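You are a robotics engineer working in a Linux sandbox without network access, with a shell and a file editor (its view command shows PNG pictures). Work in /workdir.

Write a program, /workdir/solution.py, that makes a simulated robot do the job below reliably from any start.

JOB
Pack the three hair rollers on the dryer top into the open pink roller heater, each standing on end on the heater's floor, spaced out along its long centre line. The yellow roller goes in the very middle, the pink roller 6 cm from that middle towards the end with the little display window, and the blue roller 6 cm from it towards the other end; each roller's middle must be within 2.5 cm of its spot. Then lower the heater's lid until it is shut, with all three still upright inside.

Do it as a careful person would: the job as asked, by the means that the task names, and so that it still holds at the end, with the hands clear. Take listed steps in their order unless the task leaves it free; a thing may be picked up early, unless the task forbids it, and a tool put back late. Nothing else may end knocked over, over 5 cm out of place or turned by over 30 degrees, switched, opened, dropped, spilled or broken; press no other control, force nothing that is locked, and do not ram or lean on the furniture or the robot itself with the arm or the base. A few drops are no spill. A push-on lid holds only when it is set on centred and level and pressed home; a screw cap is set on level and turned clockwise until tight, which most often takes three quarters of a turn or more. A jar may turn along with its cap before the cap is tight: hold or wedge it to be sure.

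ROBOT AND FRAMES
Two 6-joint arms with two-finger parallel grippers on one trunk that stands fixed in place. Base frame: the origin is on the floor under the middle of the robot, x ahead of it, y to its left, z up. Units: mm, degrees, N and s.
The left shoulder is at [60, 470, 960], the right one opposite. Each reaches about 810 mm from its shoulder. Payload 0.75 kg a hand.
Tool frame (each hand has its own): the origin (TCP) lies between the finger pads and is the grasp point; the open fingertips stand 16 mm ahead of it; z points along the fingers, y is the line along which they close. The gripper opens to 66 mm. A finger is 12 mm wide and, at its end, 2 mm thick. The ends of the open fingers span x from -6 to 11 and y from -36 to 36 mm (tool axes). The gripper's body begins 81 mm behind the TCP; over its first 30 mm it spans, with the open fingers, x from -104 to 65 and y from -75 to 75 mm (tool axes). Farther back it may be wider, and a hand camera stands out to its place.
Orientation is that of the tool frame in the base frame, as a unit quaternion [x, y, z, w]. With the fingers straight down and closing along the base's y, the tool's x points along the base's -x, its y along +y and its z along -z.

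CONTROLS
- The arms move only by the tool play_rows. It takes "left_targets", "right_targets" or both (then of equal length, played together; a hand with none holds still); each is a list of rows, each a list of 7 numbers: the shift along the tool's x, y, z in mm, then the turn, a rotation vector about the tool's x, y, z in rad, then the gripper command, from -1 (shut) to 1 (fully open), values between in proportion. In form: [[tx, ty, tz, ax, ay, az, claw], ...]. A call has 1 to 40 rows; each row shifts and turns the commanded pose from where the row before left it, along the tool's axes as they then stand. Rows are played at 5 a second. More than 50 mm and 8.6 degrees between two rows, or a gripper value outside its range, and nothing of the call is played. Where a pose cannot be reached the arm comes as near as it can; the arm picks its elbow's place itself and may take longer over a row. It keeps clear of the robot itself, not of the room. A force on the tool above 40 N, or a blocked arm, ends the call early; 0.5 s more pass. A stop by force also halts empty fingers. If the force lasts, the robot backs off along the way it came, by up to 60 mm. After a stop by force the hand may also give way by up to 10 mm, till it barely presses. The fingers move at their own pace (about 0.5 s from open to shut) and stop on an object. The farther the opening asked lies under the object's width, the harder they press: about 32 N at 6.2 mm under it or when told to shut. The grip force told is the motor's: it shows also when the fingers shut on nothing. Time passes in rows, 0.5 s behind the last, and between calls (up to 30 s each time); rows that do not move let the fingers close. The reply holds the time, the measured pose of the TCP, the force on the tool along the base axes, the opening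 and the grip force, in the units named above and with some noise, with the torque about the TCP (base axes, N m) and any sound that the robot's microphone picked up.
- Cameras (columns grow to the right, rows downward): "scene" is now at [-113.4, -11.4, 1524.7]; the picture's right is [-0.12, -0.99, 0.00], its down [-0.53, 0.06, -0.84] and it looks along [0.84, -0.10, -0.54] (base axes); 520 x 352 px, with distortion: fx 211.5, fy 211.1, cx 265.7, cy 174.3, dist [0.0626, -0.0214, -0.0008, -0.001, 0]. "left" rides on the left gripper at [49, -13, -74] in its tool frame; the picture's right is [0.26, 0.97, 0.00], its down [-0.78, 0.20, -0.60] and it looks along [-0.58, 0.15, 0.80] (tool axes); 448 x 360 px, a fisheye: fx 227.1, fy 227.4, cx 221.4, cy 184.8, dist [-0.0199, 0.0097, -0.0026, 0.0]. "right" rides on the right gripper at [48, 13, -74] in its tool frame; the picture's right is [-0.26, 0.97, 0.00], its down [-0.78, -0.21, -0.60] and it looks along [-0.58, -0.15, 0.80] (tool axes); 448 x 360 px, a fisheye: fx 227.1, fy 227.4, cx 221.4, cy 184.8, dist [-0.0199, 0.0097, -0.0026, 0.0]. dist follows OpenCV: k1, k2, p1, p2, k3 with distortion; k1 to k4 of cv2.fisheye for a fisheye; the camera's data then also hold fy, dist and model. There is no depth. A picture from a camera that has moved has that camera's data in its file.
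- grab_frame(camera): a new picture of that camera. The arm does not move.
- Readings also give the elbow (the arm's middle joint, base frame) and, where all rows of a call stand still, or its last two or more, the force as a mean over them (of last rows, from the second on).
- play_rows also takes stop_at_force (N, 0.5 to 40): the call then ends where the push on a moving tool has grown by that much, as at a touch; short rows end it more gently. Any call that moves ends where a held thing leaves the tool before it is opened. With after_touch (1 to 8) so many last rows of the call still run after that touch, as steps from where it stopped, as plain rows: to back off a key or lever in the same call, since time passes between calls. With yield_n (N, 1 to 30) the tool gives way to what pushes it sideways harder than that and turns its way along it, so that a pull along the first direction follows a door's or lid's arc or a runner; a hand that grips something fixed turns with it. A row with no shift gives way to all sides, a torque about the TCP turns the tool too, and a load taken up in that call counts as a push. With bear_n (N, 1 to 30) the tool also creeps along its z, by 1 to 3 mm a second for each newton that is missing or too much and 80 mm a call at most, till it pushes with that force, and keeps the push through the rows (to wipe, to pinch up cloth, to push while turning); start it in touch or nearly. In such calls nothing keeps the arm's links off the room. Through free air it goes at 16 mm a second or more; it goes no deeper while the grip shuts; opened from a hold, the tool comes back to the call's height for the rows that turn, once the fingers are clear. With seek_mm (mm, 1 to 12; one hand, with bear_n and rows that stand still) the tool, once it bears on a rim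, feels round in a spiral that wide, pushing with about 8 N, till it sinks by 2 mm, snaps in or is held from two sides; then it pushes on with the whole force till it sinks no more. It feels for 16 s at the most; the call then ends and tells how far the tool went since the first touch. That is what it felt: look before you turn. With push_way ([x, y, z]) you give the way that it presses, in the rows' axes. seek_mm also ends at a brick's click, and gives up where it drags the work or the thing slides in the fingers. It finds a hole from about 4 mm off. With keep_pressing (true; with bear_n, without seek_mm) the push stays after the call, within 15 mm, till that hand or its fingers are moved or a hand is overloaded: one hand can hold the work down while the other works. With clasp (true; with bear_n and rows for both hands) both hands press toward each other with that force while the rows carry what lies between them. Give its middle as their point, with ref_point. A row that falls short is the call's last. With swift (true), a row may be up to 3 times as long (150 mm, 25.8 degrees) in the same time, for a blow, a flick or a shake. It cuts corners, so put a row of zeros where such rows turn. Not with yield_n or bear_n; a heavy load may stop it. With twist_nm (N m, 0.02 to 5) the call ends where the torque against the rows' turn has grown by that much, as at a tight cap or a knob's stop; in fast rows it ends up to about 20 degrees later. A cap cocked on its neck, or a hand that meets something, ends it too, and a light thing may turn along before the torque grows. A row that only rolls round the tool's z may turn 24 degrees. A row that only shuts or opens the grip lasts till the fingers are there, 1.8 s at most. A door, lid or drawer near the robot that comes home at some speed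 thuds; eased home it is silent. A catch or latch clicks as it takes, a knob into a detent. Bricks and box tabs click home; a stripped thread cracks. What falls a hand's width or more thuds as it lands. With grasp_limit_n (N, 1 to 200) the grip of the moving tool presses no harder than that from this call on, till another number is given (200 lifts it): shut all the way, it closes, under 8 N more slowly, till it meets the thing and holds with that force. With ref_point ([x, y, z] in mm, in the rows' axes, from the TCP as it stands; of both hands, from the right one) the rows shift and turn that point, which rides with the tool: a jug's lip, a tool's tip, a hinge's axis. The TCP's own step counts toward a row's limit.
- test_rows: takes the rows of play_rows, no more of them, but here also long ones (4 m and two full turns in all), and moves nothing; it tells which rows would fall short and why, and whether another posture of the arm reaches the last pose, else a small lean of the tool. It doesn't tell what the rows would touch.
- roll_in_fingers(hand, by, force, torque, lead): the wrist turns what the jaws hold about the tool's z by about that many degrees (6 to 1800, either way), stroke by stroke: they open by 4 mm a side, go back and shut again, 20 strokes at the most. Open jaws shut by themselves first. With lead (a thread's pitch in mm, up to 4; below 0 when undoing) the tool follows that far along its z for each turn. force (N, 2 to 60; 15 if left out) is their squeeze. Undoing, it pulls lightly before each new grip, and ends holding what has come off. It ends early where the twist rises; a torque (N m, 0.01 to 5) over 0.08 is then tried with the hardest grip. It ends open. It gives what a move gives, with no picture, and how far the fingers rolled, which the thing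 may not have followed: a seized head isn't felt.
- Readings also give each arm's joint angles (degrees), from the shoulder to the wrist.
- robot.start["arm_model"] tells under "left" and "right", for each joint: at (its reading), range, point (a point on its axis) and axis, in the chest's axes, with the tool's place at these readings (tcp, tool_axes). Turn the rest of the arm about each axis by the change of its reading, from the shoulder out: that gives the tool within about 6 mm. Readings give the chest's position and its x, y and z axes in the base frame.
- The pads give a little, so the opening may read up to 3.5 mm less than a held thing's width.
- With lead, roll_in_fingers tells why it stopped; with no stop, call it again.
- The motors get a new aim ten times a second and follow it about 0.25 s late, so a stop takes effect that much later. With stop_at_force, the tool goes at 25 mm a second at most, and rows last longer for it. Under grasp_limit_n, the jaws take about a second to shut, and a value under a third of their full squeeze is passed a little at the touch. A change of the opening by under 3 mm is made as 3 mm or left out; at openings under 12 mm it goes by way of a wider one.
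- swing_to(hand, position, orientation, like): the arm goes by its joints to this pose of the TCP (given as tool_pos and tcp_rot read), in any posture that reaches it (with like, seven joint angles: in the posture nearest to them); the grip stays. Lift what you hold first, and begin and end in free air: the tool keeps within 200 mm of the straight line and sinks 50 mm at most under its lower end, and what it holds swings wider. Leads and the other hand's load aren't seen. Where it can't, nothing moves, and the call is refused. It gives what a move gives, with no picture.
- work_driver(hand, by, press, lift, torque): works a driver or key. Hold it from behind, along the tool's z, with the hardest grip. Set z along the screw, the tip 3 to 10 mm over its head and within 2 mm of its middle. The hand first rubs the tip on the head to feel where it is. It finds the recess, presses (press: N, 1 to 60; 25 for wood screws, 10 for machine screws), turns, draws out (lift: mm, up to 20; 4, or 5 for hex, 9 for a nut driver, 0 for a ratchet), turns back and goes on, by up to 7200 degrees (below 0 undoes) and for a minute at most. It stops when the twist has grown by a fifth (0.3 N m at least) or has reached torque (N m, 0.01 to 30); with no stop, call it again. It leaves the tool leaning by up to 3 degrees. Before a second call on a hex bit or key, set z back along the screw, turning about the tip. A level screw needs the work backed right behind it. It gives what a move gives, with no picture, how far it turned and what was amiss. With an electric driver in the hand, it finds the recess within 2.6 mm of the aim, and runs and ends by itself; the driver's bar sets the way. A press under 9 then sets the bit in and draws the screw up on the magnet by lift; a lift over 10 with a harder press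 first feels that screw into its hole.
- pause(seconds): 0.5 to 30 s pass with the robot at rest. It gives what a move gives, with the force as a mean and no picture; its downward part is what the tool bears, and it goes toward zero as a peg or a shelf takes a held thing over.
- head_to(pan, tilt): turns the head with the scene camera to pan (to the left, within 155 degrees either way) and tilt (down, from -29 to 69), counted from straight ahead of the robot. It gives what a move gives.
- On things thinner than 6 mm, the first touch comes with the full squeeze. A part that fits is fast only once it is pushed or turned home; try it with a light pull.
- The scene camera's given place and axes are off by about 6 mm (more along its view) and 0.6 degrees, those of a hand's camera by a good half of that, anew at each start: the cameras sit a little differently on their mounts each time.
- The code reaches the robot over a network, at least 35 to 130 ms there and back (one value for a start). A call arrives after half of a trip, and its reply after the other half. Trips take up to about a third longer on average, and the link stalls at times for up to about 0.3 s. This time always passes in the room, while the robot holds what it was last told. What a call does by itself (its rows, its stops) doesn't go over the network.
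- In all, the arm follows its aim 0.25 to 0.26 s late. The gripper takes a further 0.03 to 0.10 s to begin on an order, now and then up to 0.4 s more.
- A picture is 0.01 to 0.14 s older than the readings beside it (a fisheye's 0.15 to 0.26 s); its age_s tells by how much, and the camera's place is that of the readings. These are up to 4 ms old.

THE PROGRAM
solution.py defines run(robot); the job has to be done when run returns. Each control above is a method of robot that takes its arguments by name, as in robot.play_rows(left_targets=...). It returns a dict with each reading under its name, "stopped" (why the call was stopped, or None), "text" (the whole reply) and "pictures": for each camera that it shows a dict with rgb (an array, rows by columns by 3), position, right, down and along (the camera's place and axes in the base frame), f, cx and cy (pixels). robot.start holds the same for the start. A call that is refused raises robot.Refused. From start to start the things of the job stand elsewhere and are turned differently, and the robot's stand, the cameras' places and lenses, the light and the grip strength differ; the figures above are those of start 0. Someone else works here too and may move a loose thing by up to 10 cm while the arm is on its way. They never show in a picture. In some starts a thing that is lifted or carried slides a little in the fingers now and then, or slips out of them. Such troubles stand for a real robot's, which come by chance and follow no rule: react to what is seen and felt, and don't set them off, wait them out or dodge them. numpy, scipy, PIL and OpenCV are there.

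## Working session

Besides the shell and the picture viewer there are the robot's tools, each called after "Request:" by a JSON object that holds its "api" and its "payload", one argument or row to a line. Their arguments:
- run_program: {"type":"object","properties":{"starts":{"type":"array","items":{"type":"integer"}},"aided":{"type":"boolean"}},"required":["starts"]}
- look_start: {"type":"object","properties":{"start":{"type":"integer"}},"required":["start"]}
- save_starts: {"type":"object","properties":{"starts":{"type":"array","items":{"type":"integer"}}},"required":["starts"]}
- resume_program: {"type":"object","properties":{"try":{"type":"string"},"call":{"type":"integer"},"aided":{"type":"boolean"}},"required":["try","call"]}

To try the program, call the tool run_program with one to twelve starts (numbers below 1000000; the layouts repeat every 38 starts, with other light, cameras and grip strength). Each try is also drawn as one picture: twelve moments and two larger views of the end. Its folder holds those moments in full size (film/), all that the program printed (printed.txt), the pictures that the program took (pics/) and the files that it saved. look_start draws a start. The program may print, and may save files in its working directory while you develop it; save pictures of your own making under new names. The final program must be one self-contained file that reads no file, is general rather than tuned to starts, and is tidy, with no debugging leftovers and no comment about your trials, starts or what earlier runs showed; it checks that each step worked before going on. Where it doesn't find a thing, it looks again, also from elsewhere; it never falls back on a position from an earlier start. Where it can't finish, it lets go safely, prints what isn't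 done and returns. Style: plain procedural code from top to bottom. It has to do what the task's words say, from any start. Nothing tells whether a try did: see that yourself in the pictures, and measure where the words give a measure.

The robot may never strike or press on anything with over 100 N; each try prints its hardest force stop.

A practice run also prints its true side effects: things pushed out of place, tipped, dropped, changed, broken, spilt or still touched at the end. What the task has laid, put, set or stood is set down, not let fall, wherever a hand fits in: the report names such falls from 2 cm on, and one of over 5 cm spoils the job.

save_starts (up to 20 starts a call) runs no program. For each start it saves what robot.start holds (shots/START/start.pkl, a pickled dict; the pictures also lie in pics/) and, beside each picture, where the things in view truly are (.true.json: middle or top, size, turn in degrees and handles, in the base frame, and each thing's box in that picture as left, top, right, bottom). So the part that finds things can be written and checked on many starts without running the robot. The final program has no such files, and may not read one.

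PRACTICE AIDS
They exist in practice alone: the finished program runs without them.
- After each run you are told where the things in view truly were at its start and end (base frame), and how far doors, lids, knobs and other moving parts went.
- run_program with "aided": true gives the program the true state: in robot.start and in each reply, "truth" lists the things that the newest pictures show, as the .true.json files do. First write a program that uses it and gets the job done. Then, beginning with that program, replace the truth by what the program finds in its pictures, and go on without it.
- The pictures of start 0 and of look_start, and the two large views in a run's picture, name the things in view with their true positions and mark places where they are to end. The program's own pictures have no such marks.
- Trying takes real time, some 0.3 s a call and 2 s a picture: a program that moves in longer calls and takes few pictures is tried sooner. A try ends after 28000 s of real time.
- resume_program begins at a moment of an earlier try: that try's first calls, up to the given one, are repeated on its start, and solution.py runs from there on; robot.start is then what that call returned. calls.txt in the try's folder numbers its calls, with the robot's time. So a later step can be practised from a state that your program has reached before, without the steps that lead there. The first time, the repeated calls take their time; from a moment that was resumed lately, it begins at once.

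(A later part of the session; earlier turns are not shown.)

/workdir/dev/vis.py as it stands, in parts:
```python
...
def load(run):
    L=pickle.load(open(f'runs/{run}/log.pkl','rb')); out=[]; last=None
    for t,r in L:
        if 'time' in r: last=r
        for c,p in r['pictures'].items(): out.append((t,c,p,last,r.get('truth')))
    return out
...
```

View /workdir/start0/pics/000_scene.png

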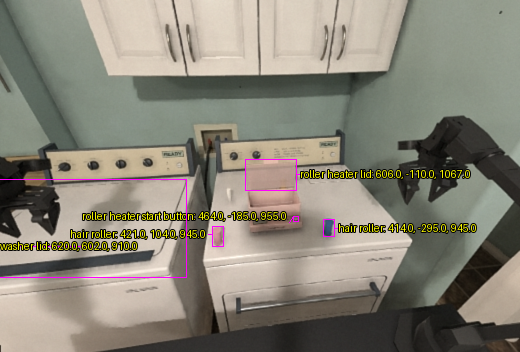

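```bash
mkdir -p /workdir/src && cd /workdir && cat > src/a_const.py <<'EOF'
"""Packs the three hair rollers into the roller heater and shuts its lid.

Places are in the heater's frame, in mm and degrees: the origin lies on the dryer top under the
middle of the tub, x points to the hinge, y to the end with the display and z up. Each arm finds
its own relation to that frame by fitting the heater's outline in the pictures of its hand camera.
"""
from functools import lru_cache
from itertools import product

import cv2
import numpy as np
from scipy.ndimage import map_coordinates
from scipy.optimize import least_squares

X, Y, Z = np.eye(3)

# The arms. Joints: waist, shoulder, elbow, forearm roll, wrist pitch, wrist roll.
SHOULDERS = {"left": np.array([60.0, 470.0, 960.0]), "right": np.array([60.0, -470.0, 960.0])}
UPPER_ARM, FOREARM, WRIST_TO_TCP = 305.9, 300.0, 200.0
JOINT_LOW = np.array([-100.0, -60.0, 16.0, -168.0, 18.0, -170.0])
JOINT_HIGH = np.array([100.0, 79.0, 150.0, 168.0, 122.0, 170.0])
JOINT_SAG = np.array([0.0, -1.3, 0.15, 0.0, -0.3, 0.0])
JOINT_FRICTION = np.array([0.15, 1.0, 0.42, 0.12, 0.21, 0.16])
# An arm's calibration: joint offsets, the hand's offset, the heater's place and its yaw.
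CALIBRATION_DOUBT = np.array([1, 1, 1, 3, 3, 3, 2.5, 2.5, 2.5, 12, 12, 6, 2.5])
CALIBRATION_DRIFT = np.array([0.1, 0.15, 0.15, 0.4, 0.4, 0.4, 0.3, 0.3, 0.3, 0.5, 0.5, 0.5, 0.05])
# Sections of a finger: z, lowest x, highest x and thickness, in the tool's axes.
FINGER = np.array([[16, -4, 9, 2.5], [-26, -17, 20, 20.5], [-42, -25, 25, 26], [-50, -28, 27, 27],
                   [-58, -23, 23, 28], [-76, -22, 22, 28]])
HAND_BLOCKS = [((-24, -75, -105), (24, 75, -78)), ((24, -26, -90), (65, 26, -66)),
               ((-104, -21, -135), (-24, 21, -90))]

# The heater. The lid's parts are in its own axes: out from the hinge, along the hinge, upward.
DRYER_HEIGHT = 915.0
TUB = ((-55.3, -100, 5.6), (55.3, 100, 89))
LEDGE = ((-95.3, -100, 4), (-50, 100, 36.6))
LID_PLATE = ((0.4, -99.7, -1.7), (110, 99.7, 2.8))
LID_TAB = ((105, -29.1, -3.2), (126.2, 29.1, 3.8))
HINGE = np.array([55.0, 0.0, 94.0])
DISPLAY, DISPLAY_HALF = np.array([-76.4, 60.0, 37.3]), (8.9, 25.9)
BUTTON, BUTTON_RADIUS = np.array([-76.0, -75.0, 37.8]), 13.2
TUB_FLOOR, LID_OPEN = 16.0, 100.0
# Boxes that the arms keep out of: the tub's walls and floor, the ledge with its button, then the
# dryer with its panel, the side wall, the cabinets and the strips where the cord and oddments lie.
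KEEP_OUT = np.array([
    [(-55, -100, 0), (-50, 100, 89)], [(50, -100, 0), (55, 100, 89)],
    [(-55, -100, 0), (55, -95, 89)], [(-55, 95, 0), (55, 100, 89)],
    [(-55, -100, 0), (55, 100, TUB_FLOOR)], [(-96, -100, 0), (-50, 100, 44)],
    [(-260, -900, -500), (900, 900, 0)], [(330, -900, 0), (900, 900, 900)],
    [(-100, -900, 0), (900, -470, 900)], [(50, -900, 470), (900, 900, 900)],
    [(100, 170, 0), (120, 190, 68)], [(215, -200, 0), (300, -60, 30)]], float)

# The rollers. Tints are (red - green, blue - green) over the brightest channel.
ROLLER_RADIUS, ROLLER_LENGTH = 15.5, 60.0
SPOTS = {"pink": np.array([0.0, 60.0]), "blue": np.array([0.0, -60.0]), "yellow": np.zeros(2)}
TINTS = {"pink": (0.29, 0.085), "blue": (-0.25, 0.34), "yellow": (0.12, -0.55),
         "heater": (0.16, -0.01), "dryer": (0.0, 0.0)}
EOF
cat > src/b_geom.py <<'EOF'


# ---------------------------------------------------------------- geometry and kinematics

def unit(v):
    return v / (np.linalg.norm(v, axis=-1, keepdims=True) + 1e-12)


def spin(axis, angle):
    return cv2.Rodrigues(np.radians(angle) * np.asarray(axis, float))[0]


def rotation_vector(rotation):
    return cv2.Rodrigues(np.ascontiguousarray(rotation))[0].ravel()


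def angle_between(a, b):
    return np.degrees(np.arctan2(np.linalg.norm(np.cross(a, b)), a @ b))


def swing(a, b):
    """The smallest rotation that takes direction a to direction b."""
    return spin(unit(np.cross(a, b)), angle_between(a, b))


def aim(heading, lean):
    """Tool axes with the fingers leaning from straight down towards a heading."""
    return spin(Z, heading) @ spin(Y, 180 - lean)


def forward(hand, q):
    """The TCP, the tool's axes and the elbow in the base frame."""
    upper = spin(Z, q[0]) @ spin(Y, q[1])
    fore = upper @ spin(Y, q[2])
    tool = fore @ spin(Z, q[3]) @ spin(Y, q[4]) @ spin(Z, q[5])
    elbow = SHOULDERS[hand] + UPPER_ARM * upper[:, 2]
    return elbow + FOREARM * fore[:, 2] + WRIST_TO_TCP * tool[:, 2], tool, elbow


def inverse(hand, tcp, tool):
    wrist = tcp - WRIST_TO_TCP * tool[:, 2] - SHOULDERS[hand]
    cosine = (wrist @ wrist - UPPER_ARM ** 2 - FOREARM ** 2) / (2 * UPPER_ARM * FOREARM)
    bend = np.arccos(np.clip(cosine, -1, 1))
    lift = (np.arctan2(np.hypot(wrist[0], wrist[1]), wrist[2])
            - np.arctan2(FOREARM * np.sin(bend), UPPER_ARM + FOREARM * np.cos(bend)))
    q = np.degrees([np.arctan2(wrist[1], wrist[0]), lift, bend])
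    m = (spin(Z, q[0]) @ spin(Y, q[1] + q[2])).T @ tool
    return np.r_[q, np.degrees([np.arctan2(m[1, 2], m[0, 2]), np.arccos(np.clip(m[2, 2], -1, 1)),
                                np.arctan2(m[2, 1], -m[2, 0])])]


def true_pose(arm, q, calibration=None):
    """Where the TCP, the tool's axes and the elbow really are, in the heater's frame."""
    c = arm["calibration"] if calibration is None else calibration
    tcp, tool, elbow = forward(arm["hand"], q + c[:6])
    back = spin(Z, -c[12])
    return back @ (tcp + tool @ c[6:9] - c[9:12]), back @ tool, back @ (elbow - c[9:12])


def joints_for(arm, tcp, tool, give=0):
    """Joint readings that put the tool at a pose, or None. It may tilt by `give` to reach it."""
    c = arm["calibration"]
    turn = spin(Z, c[12])
    tcp, tool = turn @ tcp + c[9:12], turn @ tool
    outward = unit(np.cross(tool[:, 2], tcp - SHOULDERS[arm["hand"]]))
    for tilt in range(give + 1):
        tilted = spin(outward, tilt) @ tool
        q = inverse(arm["hand"], tcp - tilted @ c[6:9], tilted) - c[:6]
        if np.all(q >= JOINT_LOW) and np.all(q <= JOINT_HIGH):
            return q
    return None


def lid_axes(angle):
    return spin(Y, angle) * [-1, 1, 1]


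def heater_boxes(lid):
    """Origin, axes and corners of the tub, the ledge, the lid's plate and its tab."""
    frames = [(np.zeros(3), np.eye(3))] * 2 + [(HINGE, lid_axes(lid))] * 2
    return [(*frame, *np.array(box, float)) for frame, box in zip(frames, (TUB, LEDGE, LID_PLATE, LID_TAB))]


def roller_rims(centre, axis, count=36):
    angles = np.linspace(0, 2 * np.pi, count, endpoint=False)
    ring = ROLLER_RADIUS * np.c_[np.cos(angles), np.sin(angles), np.zeros(count)]
    rims = np.r_[ring + Z * ROLLER_LENGTH / 2, ring - Z * ROLLER_LENGTH / 2]
    return centre + rims @ swing(Z, axis).T


def rectangle(x0, x1, y0, y1, z, pitch):
    xs, ys = (np.linspace(a, b, int((b - a) / pitch) + 2) for a, b in ((x0, x1), (y0, y1)))
    return [(x, y, z) for x in xs for y in (y0, y1)] + [(x, y, z) for x in (x0, x1) for y in ys[1:-1]]


@lru_cache(maxsize=None)
def finger_points(gap):
    """Points on the finger on the tool's +y side."""
    points = []
    for z in np.r_[16:-40:-4, -40:-77:-9]:
        x0, x1, thickness = (np.interp(-z, -FINGER[:, 0], FINGER[:, k]) for k in (1, 2, 3))
        points += rectangle(x0, x1, gap / 2, gap / 2 + thickness, z, 9)
    return np.array(points)


@lru_cache(maxsize=None)
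def hand_points(gap):
    blocks = [point for low, high in HAND_BLOCKS for z in np.linspace(low[2], high[2], 3)
              for point in rectangle(low[0], high[0], low[1], high[1], z, 11)]
    return np.r_[finger_points(gap), finger_points(gap) * [1, -1, 1], blocks]


def box_distance(points, low, high):
    outside = np.maximum(low - points, points - high)
    return np.sqrt((np.maximum(outside, 0) ** 2).sum(-1)) + np.minimum(outside.max(-1), 0)


def obstacle_distance(points, lid, rollers):
    """How far each point is from the nearest thing in the room."""
    distances = [box_distance(points, low, high) for low, high in KEEP_OUT]
    if lid is not None:
        distances += [box_distance((points - origin) @ axes, low, high)
                      for origin, axes, low, high in heater_boxes(lid)[2:]]
    half = np.array([ROLLER_RADIUS, ROLLER_LENGTH / 2])
    for centre, axis in rollers:
        along = (points - centre) @ axis
        across = np.linalg.norm(points - centre - along[:, None] * axis, axis=1)
        distances.append(box_distance(np.c_[across, along], -half, half))
    return np.min(distances, axis=0)


def clearance(arm, q, gap, lid, rollers, load=None):
    """The room left around the hand, its load and the forearm in a posture."""
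    tcp, tool, elbow = true_pose(arm, q)
    points = hand_points(round(gap))
    if load is not None:
        points = np.r_[points, roller_rims(*load, 12)]
    wrist = tcp - WRIST_TO_TCP * tool[:, 2]
    links = np.r_[np.linspace(tcp - 130 * tool[:, 2], wrist, 4), np.linspace(wrist, elbow, 12)]
    distances = obstacle_distance(np.r_[links, tcp + points @ tool.T], lid, rollers)
    distances[:len(links)] -= 42
    return distances.min()
EOF
cat > src/c_vision.py <<'EOF'


# ---------------------------------------------------------------- pictures

def view_of(picture):
    """A camera: its lens, its place and, as columns, the picture's right, down and along."""
    axes = np.array([picture["right"], picture["down"], picture["along"]], float).T
    return {"lens": picture, "at": np.array(picture["position"], float), "axes": axes}


def placed(view, origin, axes):
    """The same camera when the frame it is given in stands at origin with these axes."""
    return {"lens": view["lens"], "at": origin + axes @ view["at"], "axes": axes @ view["axes"]}


def project(view, points):
    lens, k = view["lens"], view["lens"]["dist"]
    c = (points - view["at"]) @ view["axes"]
    if lens["model"] == "fisheye":
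        radius = np.hypot(c[:, 0], c[:, 1]) + 1e-9
        t = np.arctan2(radius, c[:, 2])
        flat = c[:, :2] * (t * np.polyval([k[3], k[2], k[1], k[0], 1], t * t) / radius)[:, None]
    else:
        a, b = np.clip(c[:, :2] / np.maximum(c[:, 2:], 1e-6), -1.6, 1.6).T
        r2 = a * a + b * b
        scale = np.polyval([k[4], k[1], k[0], 1], r2)
        flat = np.c_[a * scale + 2 * k[2] * a * b + k[3] * (r2 + 2 * a * a),
                     b * scale + k[2] * (r2 + 2 * b * b) + 2 * k[3] * a * b]
    return flat * [lens["f"], lens["fy"]] + [lens["cx"], lens["cy"]]


def pixel_rays(view):
    """The direction in which each pixel looks."""
    lens, k = view["lens"], view["lens"]["dist"]
    rows, columns = np.indices(lens["rgb"].shape[:2])
    x, y = (columns - lens["cx"]) / lens["f"], (rows - lens["cy"]) / lens["fy"]
    if lens["model"] == "fisheye":
        t = radius = np.hypot(x, y) + 1e-9
        for _ in range(5):
            t = radius / np.polyval([k[3], k[2], k[1], k[0], 1], t * t)
        rays = np.dstack([x * np.sin(t) / radius, y * np.sin(t) / radius, np.cos(t)])
    else:
        a, b = x, y
        for _ in range(6):
            r2 = a * a + b * b
            scale = np.polyval([k[4], k[1], k[0], 1], r2)
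            a, b = ((x - 2 * k[2] * a * b - k[3] * (r2 + 2 * a * a)) / scale,
                    (y - k[2] * (r2 + 2 * b * b) - 2 * k[3] * a * b) / scale)
        rays = unit(np.dstack([a, b, np.ones_like(a)]))
    return rays @ view["axes"].T


def at_height(eye, rays, z):
    return eye + rays * ((z - eye[2]) / np.minimum(rays[..., 2:], -1e-3))


def ray_hits(eye, rays, box):
    """In lengths of each ray, how far it goes before it enters the box (inf if never)."""
    origin, axes, low, high = box
    start, way = (eye - origin) @ axes, rays @ axes + 1e-12
    a, b = (low - start) / way, (high - start) / way
    enter, leave = np.minimum(a, b).max(-1), np.maximum(a, b).min(-1)
    return np.where((enter < leave) & (leave > 0), enter, np.inf)


def sample(image, pixels):
    return map_coordinates(image, [pixels[..., 1], pixels[..., 0]], output=float, order=1)


def blur(image, sigma):
    return cv2.GaussianBlur(image.astype(np.float32), (0, 0), sigma)


def grow(mask, size):
    return cv2.dilate(mask.astype(np.uint8), np.ones((size, size), np.uint8)) > 0


def white_of(pixels):
    """The commonest colour among bright pixels, or None if there are too few."""
    pixels = pixels[(pixels.max(1) < 250) & (pixels.min(1) > 70)].astype(float)
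    if len(pixels) < 2000:
        return None
    chroma = np.log(pixels[:, [0, 2]] / pixels[:, [1]])
    mode = np.median(chroma, axis=0)
    for width in (0.1, 0.06, 0.04, 0.04):
        mode = np.average(chroma, 0, np.exp(-((chroma - mode) ** 2).sum(1) / (2 * width ** 2)) + 1e-12)
    return np.exp([mode[0], 0, mode[1]])


def tint_masks(image):
    """For each known tint the pixels that show it."""
    smooth = blur(image, 0.7)
    top = smooth.max(2)
    tint = (smooth[..., [0, 2]] - smooth[..., [1]]) / (top[..., None] + 3)
    misses = np.array([np.linalg.norm(tint - known, axis=2) for known in TINTS.values()])
    nearest = misses.argmin(0)
    return {name: (nearest == k) & (misses[k] < 0.05 + 0.5 * np.hypot(*known)) & (top > 35)
            for k, (name, known) in enumerate(TINTS.items())}


def pinkness(image):
    return np.clip(image @ [1, -1.5, 0.5] / (blur(image[..., 1], 4) + 15), -0.08, 0.35)


def blobs(mask, least):
    """The mask's largest patches."""
    count, labels, stats, _ = cv2.connectedComponentsWithStats(grow(mask, 3).astype(np.uint8))
    order = sorted(range(1, count), key=lambda k: -stats[k, cv2.CC_STAT_AREA])
    return [patch for patch in (mask & (labels == k) for k in order[:3]) if patch.sum() >= least]


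def finger_mask(camera, gap):
    mask = np.zeros(camera["lens"]["rgb"].shape[:2], np.uint8)
    for side in (-1, 1):
        pixels = project(camera, finger_points(round(gap)) * [1, side, 1])
        cv2.fillConvexPoly(mask, cv2.convexHull(pixels.round().astype(np.int32)), 1)
    return mask > 0


@lru_cache(maxsize=None)
def heater_edges(lid):
    """Rows along the heater's edges: point, direction, both faces' normals, rounding, box."""
    rows = []
    for index, (origin, axes, low, high) in enumerate(heater_boxes(lid)):
        for k, a, b in product(range(3), (-1, 1), (-1, 1)):
            i, j = [other for other in range(3) if other != k]
            rounding = (10.6 if k == 2 else 2.3 if b > 0 else 3.8, 6.4, 1.0, 1.0)[index]
            for along in np.arange(low[k] + 7, high[k] - 6, 7.0):
                point = np.zeros(3)
                point[k] = along
                point[i] = (high if a > 0 else low)[i] - a * rounding
                point[j] = (high if b > 0 else low)[j] - b * rounding
                rows.append(np.r_[origin + axes @ point, axes[:, k], a * axes[:, i], b * axes[:, j], rounding, index])
    for (along, across, k), side in product(((X, Y, 0), (Y, X, 1)), (-1, 1)):
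        for step in np.arange(3 - DISPLAY_HALF[k], DISPLAY_HALF[k] - 2, 5.8):
            point = DISPLAY + step * along + side * DISPLAY_HALF[1 - k] * across
            rows.append(np.r_[point, along, -side * across, -side * across, 0, -1])
    for angle in range(0, 360, 24):
        outward, along, _ = spin(Z, angle).T
        rows.append(np.r_[BUTTON + BUTTON_RADIUS * outward, along, -outward, -outward, 0, -1])
    return np.array(rows)


def heater_outline(view, lid):
    """Points where pink meets something else in this view, with their tangents and outward ways."""
    edges, eye = heater_edges(lid), view["at"]
    points, tangents, first, second = (edges[:, k:k + 3] for k in (0, 3, 6, 9))
    rounding, owner = edges[:, 12:13], edges[:, 13]
    sight = unit(points - eye)
    outward = unit(np.cross(tangents, sight))
    outward *= np.sign((outward * (first + second)).sum(1, keepdims=True))
    points = points + rounding * outward
    shown = np.where(owner >= 0, (sight * first).sum(1) * (sight * second).sum(1) < 0, sight[:, 2] < -0.3)
    beside = points + outward * 4 * np.linalg.norm(points - eye, axis=1, keepdims=True) / view["lens"]["f"]
    for index, box in enumerate(heater_boxes(lid)):
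        unhidden = ray_hits(eye, points - eye, box) > 0.97
        against_room = np.isinf(ray_hits(eye, beside - eye, box))
        shown &= np.where(owner >= 0, (owner == index) | (unhidden & against_room), unhidden | (index == 1))
    return points[shown], tangents[shown], outward[shown]


def finger_outline(view, gap):
    """The same for the two straight edges of each finger that stand against the room."""
    points, tangents, outward = [], [], []
    for side, (tip, root) in product((-1, 1), (((8, 3.3, 14), (16, 20.5, -26)), ((-2.7, 0.3, 14), (-16.9, 4.2, -26)))):
        tip, root, core = (np.array([tip, root, (-2, 10, -20)]) + Y * gap / 2) * [1, side, 1]
        normal = unit(np.cross(root - tip, tip - view["at"]))
        points += list(np.linspace(tip, root, 13)[1:])
        tangents += [unit(root - tip)] * 12
        outward += [normal * np.sign(normal @ (tip - core))] * 12
    return np.array(points), np.array(tangents), np.array(outward)


def outline_pixels(view, outline, usable):
    """The outline's points that fall on usable pixels, those pixels and their outward normals."""
    points, tangents, outward = outline
    pixels = project(view, points)
    normals = unit((project(view, points + tangents) - pixels)[:, ::-1] * [-1, 1])
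    normals *= np.sign((normals * (project(view, points + outward) - pixels)).sum(1, keepdims=True))
    keep = sample(usable, pixels) > 0.9
    return points[keep], pixels[keep], normals[keep]


def nearest_edges(image, usable, pixels, normals, reach):
    """Along each normal, the place where the image falls most steeply, and how clear that is."""
    steps = np.arange(-reach - 1, reach + 1.01, 0.5)
    line = pixels[:, None] + normals[:, None] * steps[:, None]
    sideways = (normals[:, ::-1] * [-2, 2])[:, None]
    profile = sum(sample(image, line + k * sideways) for k in (-1, 0, 1)) / 3
    known = sample(usable, line) > 0.9
    fall = (profile[:, :-4] - profile[:, 4:]) * (known[:, :-4] & known[:, 4:])
    steps = steps[2:-2]
    best = np.clip(np.argmax(fall * np.exp(-0.5 * (steps / reach) ** 2), axis=1), 1, len(steps) - 2)
    a, b, c = (fall[np.arange(len(best)), best + k] for k in (-1, 0, 1))
    shift = steps[best] + 0.5 * np.clip(0.5 * (a - c) / np.minimum(a - 2 * b + c, -1e-6), -1, 1)
    return pixels + normals * shift[:, None], np.clip((b - 0.015) / 0.05, 0, 1)


def pixel_slopes(view_at, state, points):
    """How the points' pixels change with each number of the state."""
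    here = project(view_at(state), points)
    return np.stack([(project(view_at(state + step), points) - here) / 0.01
                     for step in 0.01 * np.eye(len(state))], axis=-1)


def rough_fit(image, usable, view_at, outline_of, state, doubt):
    """Searches the ways in which the state is most in doubt for the best match of the outline."""
    view = view_at(state)
    points, pixels, normals = outline_pixels(view, outline_of(view), usable)
    root = np.linalg.cholesky(doubt)
    slopes = pixel_slopes(view_at, state, points) @ root
    _, sizes, ways = np.linalg.svd(slopes.reshape(-1, len(state)), full_matrices=False)
    counts = np.minimum(np.round(0.7 * sizes / np.sqrt(len(points))), 14)[:4].astype(int)
    counts[2:] = np.minimum(counts[2:], 3)
    grid = np.array(list(product(*[np.arange(-n, n + 1) * 2.5 / (n + 0.5) for n in counts])))
    tries = grid @ ways[:len(counts)]
    smooth = blur(image * usable, 2.5) / (blur(usable, 2.5) + 1e-3)
    down, right = np.gradient(smooth) * usable
    moved = pixels + np.einsum("pij,tj->tpi", slopes, tries)
    falls = -(sample(right, moved) * normals[:, 0] + sample(down, moved) * normals[:, 1])
    best = np.argmax(np.clip(falls, -0.01, 0.025).mean(1) - 0.0002 * (grid ** 2).sum(1))
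    return state + root @ tries[best], smooth


def fit_outline(image, usable, view_at, outline_of, state, doubt):
    """Refines a state till its outline lies on the image's edges.

    Returns the state, its covariance, how many points lie on an edge and how many are in view.
    """
    usable = usable.astype(np.float32)
    if len(outline_pixels(view_at(state), outline_of(view_at(state)), usable)[0]) < 20:
        return state, doubt, 0, 0
    fitted, smooth = rough_fit(image, usable, view_at, outline_of, state, doubt)
    sharp, prior = blur(image, 0.8), np.linalg.inv(doubt)
    for reach, spread in ((12, 5), (9, 3.5), (7, 2.5), (5, 1.8), (4, 1.3), (3, 1), (3, 0.8)):
        view = view_at(fitted)
        points, pixels, normals = outline_pixels(view, outline_of(view), usable)
        if len(points) < 12:
            return state, doubt, 0, 0
        targets, weights = nearest_edges(smooth if reach > 8 else sharp, usable, pixels, normals, reach)
        slopes = np.einsum("pij,pi->pj", pixel_slopes(view_at, fitted, points), normals)
        for _ in range(3):
            misses = ((project(view_at(fitted), points) - targets) * normals).sum(1)
            trust = weights / (1 + (misses / spread) ** 2) ** 2 / (2 * spread) ** 2
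            covariance = np.linalg.inv(prior + slopes.T @ (slopes * trust[:, None]))
            fitted = fitted - covariance @ (slopes.T @ (trust * misses) + prior @ (fitted - state))
    return fitted, covariance, int(((weights > 0.3) & (np.abs(misses) < 1.5)).sum()), len(points)


def fit_roller(view, rays, hidden, boxes, centre, axis, doubt):
    """Fits a roller's hull to the rays of a patch's border, starting from a centre and an axis.

    doubt holds the freedom of the centre and of the axis' turn along each of the frame's axes.
    Returns the centre, the axis, the miss in pixels and the share of the outline that was seen.
    """
    eye, focal = view["at"], view["lens"]["f"]
    frame = swing(Z, unit(rays.mean(0)))
    angles = np.linspace(0, 2 * np.pi, 32, endpoint=False)
    ways = np.array([np.cos(angles), np.sin(angles)])

    def extents(directions):
        local = directions @ frame
        return focal * local[:, :2] / np.maximum(local[:, 2:], 1e-3) @ ways

    def roller(change):
        return centre + change[:3] * doubt[:3], spin(change[3:] * doubt[3:], 1) @ axis

    def misses(change):
        return extents(roller_rims(*roller(change)) - eye).max(0) - measured

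    measured, change = extents(rays).max(0) + 0.3, np.zeros(6)
    for spread in (3.0, 1.0, 0.7):
        rims = roller_rims(*roller(change))
        corners = rims[extents(rims - eye).argmax(0)]
        seen = sample(1.0 - hidden, project(view, corners)) > 0.9
        for box in boxes:
            seen &= ray_hits(eye, corners - eye, box) > 1
        change = least_squares(lambda c: np.r_[np.arcsinh(np.where(seen, misses(c), np.minimum(misses(c), 0)) / spread), c],
                               change, method="lm", diff_step=None, max_nfev=150).x
    left = np.where(seen, misses(change), np.minimum(misses(change), 0))
    return (*roller(change), np.sqrt(((left ** 2).sum() + change @ change) / max(seen.sum(), 1)), seen.mean())
EOF
cat > dev/lib.py <<'EOF'
import glob, pickle, json, numpy as np
def load_src(upto='z'):
    g={}
    src=''.join(open(f).read() for f in sorted(glob.glob('/workdir/src/[a-y]_*.py')) if f.split('/')[-1][0]<=upto)
    open('/workdir/tmp/all.py','w').write(src)
    exec(compile(src,'/workdir/tmp/all.py','exec'),g); return g
np.set_printoptions(precision=1,suppress=True,linewidth=200)
def truth(s):
    T=json.load(open(f'/workdir/shots/{s}/pics/000_scene.true.json'))['things']
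    H=np.array([t for t in T if t['name']=='roller heater lid'][0]['pivot'])-[55,0,94]
    return H,[np.array(t['centre'])-H for t in T if t['name']=='hair roller']
EOF
cat > dev/t2.py <<'EOF'
import sys,time; sys.path.insert(0,'dev')
from lib import *; globals().update(load_src('c'))
from scipy.spatial.transform import Rotation
d=pickle.load(open('shots/20/start.pkl','rb'))
for h in SHOULDERS:
    p=np.array(d[h+'_tool_pos']); R=Rotation.from_quat(d[h+'_tcp_rot']).as_matrix(); q=inverse(h,p,R); print(q,d[h+'_joint angles'],forward(h,q)[0]-p,np.abs(forward(h,q)[1]-R).max())
print(lid_axes(100), aim(30,30), len(hand_points(40)), len(heater_edges(100.)))
def scene_view(view,s):
    back=spin(Z,-s[3]); return placed(view,-back@s[:3],back)
for s in range(38):
    t0=time.time()
    d=pickle.load(open(f'shots/{s}/start.pkl','rb')); H,Rs=truth(s)
    pic=d['pictures']['scene']; view=view_of(pic); rays=pixel_rays(view); G=at_height(view['at'],rays,DRYER_HEIGHT)
    near=(G[...,0]>250)&(G[...,0]<900)&(np.abs(G[...,1])<500)
    image=pic['rgb']/white_of(pic['rgb'][near]); masks=tint_masks(image)
    pink=pinkness(image)
    B=blobs((blur(pink,1.5)>0.08)&(G[...,0]>250)&(G[...,0]<1300)&(np.abs(G[...,1])<700)&(image.max(2)>50),300)
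    c=at_height(view['at'],unit(rays[B[0]].mean(0)),DRYER_HEIGHT+90)
    usable=~grow(masks['pink']&False|masks['blue']|masks['yellow']|(blur(image.max(2),1)<30),3)
    res=[]
    for yaw in range(-60,61,20):
        x,cov,good,n=fit_outline(pink,usable,lambda s:scene_view(view,s),lambda v:heater_outline(v,100.),np.r_[c[:2],DRYER_HEIGHT,yaw],np.diag([25,25,4,10.])**2)
        res.append((good,n,x))
    good,n,x=max(res,key=lambda r:r[0])
    print(s,[b.sum() for b in B],(c-H)[:2],good,n,x-np.r_[H,0],[r[0] for r in res],'%.1f'%(time.time()-t0))
EOF
python3 dev/t2.py
```

```text
[  0.1  -8.2  79.7   0.  108.9   0.2] [-0.1, -19.4, 0.0, 91.1, 0.0, 108.8, -0.2] [0. 0. 0.] 4.440892098500626e-16
[ 36.5  10.4  44.4   0.1 125.7  36.5] [36.5, -0.9, 0.0, 55.8, 0.1, 125.5, 36.4] [-0.  0.  0.] 2.220446049250313e-16
[[ 0.2  0.   1. ]
 [-0.   1.   0. ]
 [ 1.   0.  -0.2]] [[-0.8 -0.5  0.4]
 [-0.4  0.9  0.2]
 [-0.5  0.  -0.9]] 744 587
0 [np.int64(3120)] [-6.4 -6.3] 186 189 [-3.2 -8.4 -2.7 -0. ] [44, 50, 186, 186, 186, 44, 44] 0.3
1 [np.int64(4713), np.int64(329)] [18.3 -9.2] 186 187 [  6.7 -10.7   4.9  -0. ] [45, 40, 186, 186, 186, 36, 38] 0.3
2 [np.int64(2885)] [-2.9  7.5] 175 188 [-1.1  7.8 -5.4 -0.5] [46, 54, 175, 175, 175, 51, 46] 0.3
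3 [np.int64(3293)] [17.9 -0.4] 186 195 [ 9.9  3.2 -1.2 -0.3] [47, 56, 185, 186, 186, 48, 39] 0.3
4 [np.int64(3828)] [24.2 -0.2] 182 182 [15.8 -3.6 -2.7  0.3] [48, 30, 182, 182, 182, 34, 35] 0.3
5 [np.int64(3602)] [6.5 9.2] 186 187 [ 0.2  5.  -4.9  0.3] [34, 30, 186, 186, 186, 46, 48] 0.3
6 [np.int64(5426)] [ 9.8 16.2] 181 187 [ 5.6 15.3 -4.3 -0.9] [40, 43, 181, 181, 181, 35, 26] 0.3
7 [np.int64(5027), np.int64(303)] [ 2.3 -3. ] 178 178 [ 3.6 -1.5 -3.9  0.5] [26, 32, 177, 177, 178, 35, 24] 0.3
8 [np.int64(3025)] [7.2 0.7] 187 195 [ 3.6  2.  -4.4  0. ] [42, 53, 187, 187, 187, 52, 46] 0.3
9 [np.int64(3925)] [ 0.3 -9.5] 185 186 [-0.6 -5.  -0.9  0.4] [37, 42, 184, 185, 185, 41, 38] 0.3
10 [np.int64(5205)] [0.1 6. ] 176 187 [-6.7  2.9 -3.   0.3] [43, 42, 176, 176, 176, 36, 31] 0.3
11 [np.int64(5465)] [ 0.3 11.5] 186 187 [ 6.2  2.7 -1.4  0.7] [38, 39, 186, 185, 185, 40, 36] 0.3
12 [np.int64(3255)] [11.3 -5.1] 174 176 [ 8.6 -2.9  0.6  0.2] [40, 49, 174, 174, 174, 37, 36] 0.3
13 [np.int64(3340)] [11.3  6.7] 185 187 [ 2.4  6.9 -3.  -0.9] [43, 48, 185, 185, 185, 53, 42] 0.3
14 [np.int64(4542)] [ 0.4 -4.9] 174 175 [-0.8 -1.9 -4.1  1.5] [37, 26, 174, 174, 174, 37, 27] 0.3
15 [np.int64(4488), np.int64(309)] [20.6 -4.1] 176 177 [ 5.9 -5.   4.  -0.2] [41, 39, 175, 175, 176, 40, 39] 0.3
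16 [np.int64(3748)] [20.1 -8. ] 187 187 [10.7 -5.9 -5.4 -0.6] [40, 44, 187, 187, 187, 37, 36] 0.3
17 [np.int64(4685)] [16. -7.] 185 187 [ 5.3 -7.   5.8  0.3] [45, 44, 185, 185, 185, 38, 37] 0.3
18 [np.int64(3843)] [5.1 5.7] 186 187 [-2.6  7.2 -0.5 -0.7] [43, 40, 182, 186, 186, 44, 41] 0.3
19 [np.int64(4542)] [4.8 8.5] 175 184 [ 6.3  4.8 -0.9  0.1] [35, 38, 175, 175, 175, 37, 32] 0.3
20 [np.int64(3200)] [1.8 0.9] 185 187 [-4.  -2.8 -4.2 -0.2] [44, 49, 185, 185, 185, 54, 53] 0.3
21 [np.int64(3481)] [-6.  -0.5] 186 186 [-7.8 -1.6 -1.5  0.4] [36, 40, 186, 185, 185, 49, 40] 0.3
22 [np.int64(5227)] [-11.1 -10.4] 178 179 [-7.9 -8.7 -4.9 -1.2] [30, 33, 178, 178, 178, 29, 30] 0.3
23 [np.int64(3530)] [-1.3  5.4] 180 187 [-2.1  8.2 -2.2 -0. ] [49, 46, 180, 179, 180, 48, 47] 0.3
24 [np.int64(5882), np.int64(308)] [ 2.7 -9.7] 178 179 [-2.  -8.3 -6.1  0.5] [30, 25, 177, 177, 178, 34, 20] 0.3
25 [np.int64(3965)] [5.1 0.5] 187 188 [ 0.1 -0.8 -5.7 -0.1] [28, 42, 186, 186, 187, 41, 42] 0.3
26 [np.int64(4726)] [18.2 -7.8] 186 187 [11.8 -9.4 -4.1 -0.2] [30, 30, 186, 186, 186, 39, 29] 0.3
27 [np.int64(5530)] [-0.3  0.7] 186 187 [-8.2  3.9  0.7  1. ] [36, 37, 186, 186, 186, 33, 29] 0.3
28 [np.int64(3857)] [ 9.5 -3. ] 179 179 [ 5.5 -3.1  3.8  0.4] [38, 43, 179, 179, 179, 43, 31] 0.3
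29 [np.int64(3208)] [3.2 2.4] 186 195 [-0.9  4.2 -7.   0. ] [41, 46, 186, 186, 186, 48, 42] 0.3
30 [np.int64(3876)] [2.  7.5] 186 187 [ 7.3  9.2 -5.5 -0.3] [37, 37, 186, 186, 186, 33, 37] 0.3
31 [np.int64(5545)] [-4.2  2.6] 186 187 [-6.8  6.2 -8.4 -0.1] [35, 32, 186, 186, 186, 29, 24] 0.3
32 [np.int64(2895)] [-0.5  5.3] 187 195 [-2.7  0.3 -6.5  0.3] [46, 46, 187, 186, 186, 41, 49] 0.3
33 [np.int64(2881)] [-14.8  -0.8] 185 196 [-5.5 -2.8 -5.4 -1.1] [46, 40, 181, 185, 185, 42, 43] 0.3
34 [np.int64(4920)] [ 9.4 -5.6] 186 187 [ 6.9 -5.8 -0.   0.3] [29, 37, 186, 186, 186, 39, 37] 0.3
35 [np.int64(4095)] [12.2 -1. ] 187 188 [ 5.8 -3.5 -7.7  0.2] [44, 40, 187, 187, 187, 40, 32] 0.3
36 [np.int64(3316)] [ 1.  -7.4] 185 186 [-2.6 -5.7 -5.7  1. ] [43, 44, 185, 185, 185, 50, 43] 0.3
37 [np.int64(3233)] [ -2.  -11.2] 186 187 [ -3.6 -12.2  -0.6   0.7] [39, 43, 186, 186, 186, 54, 44] 0.3
```

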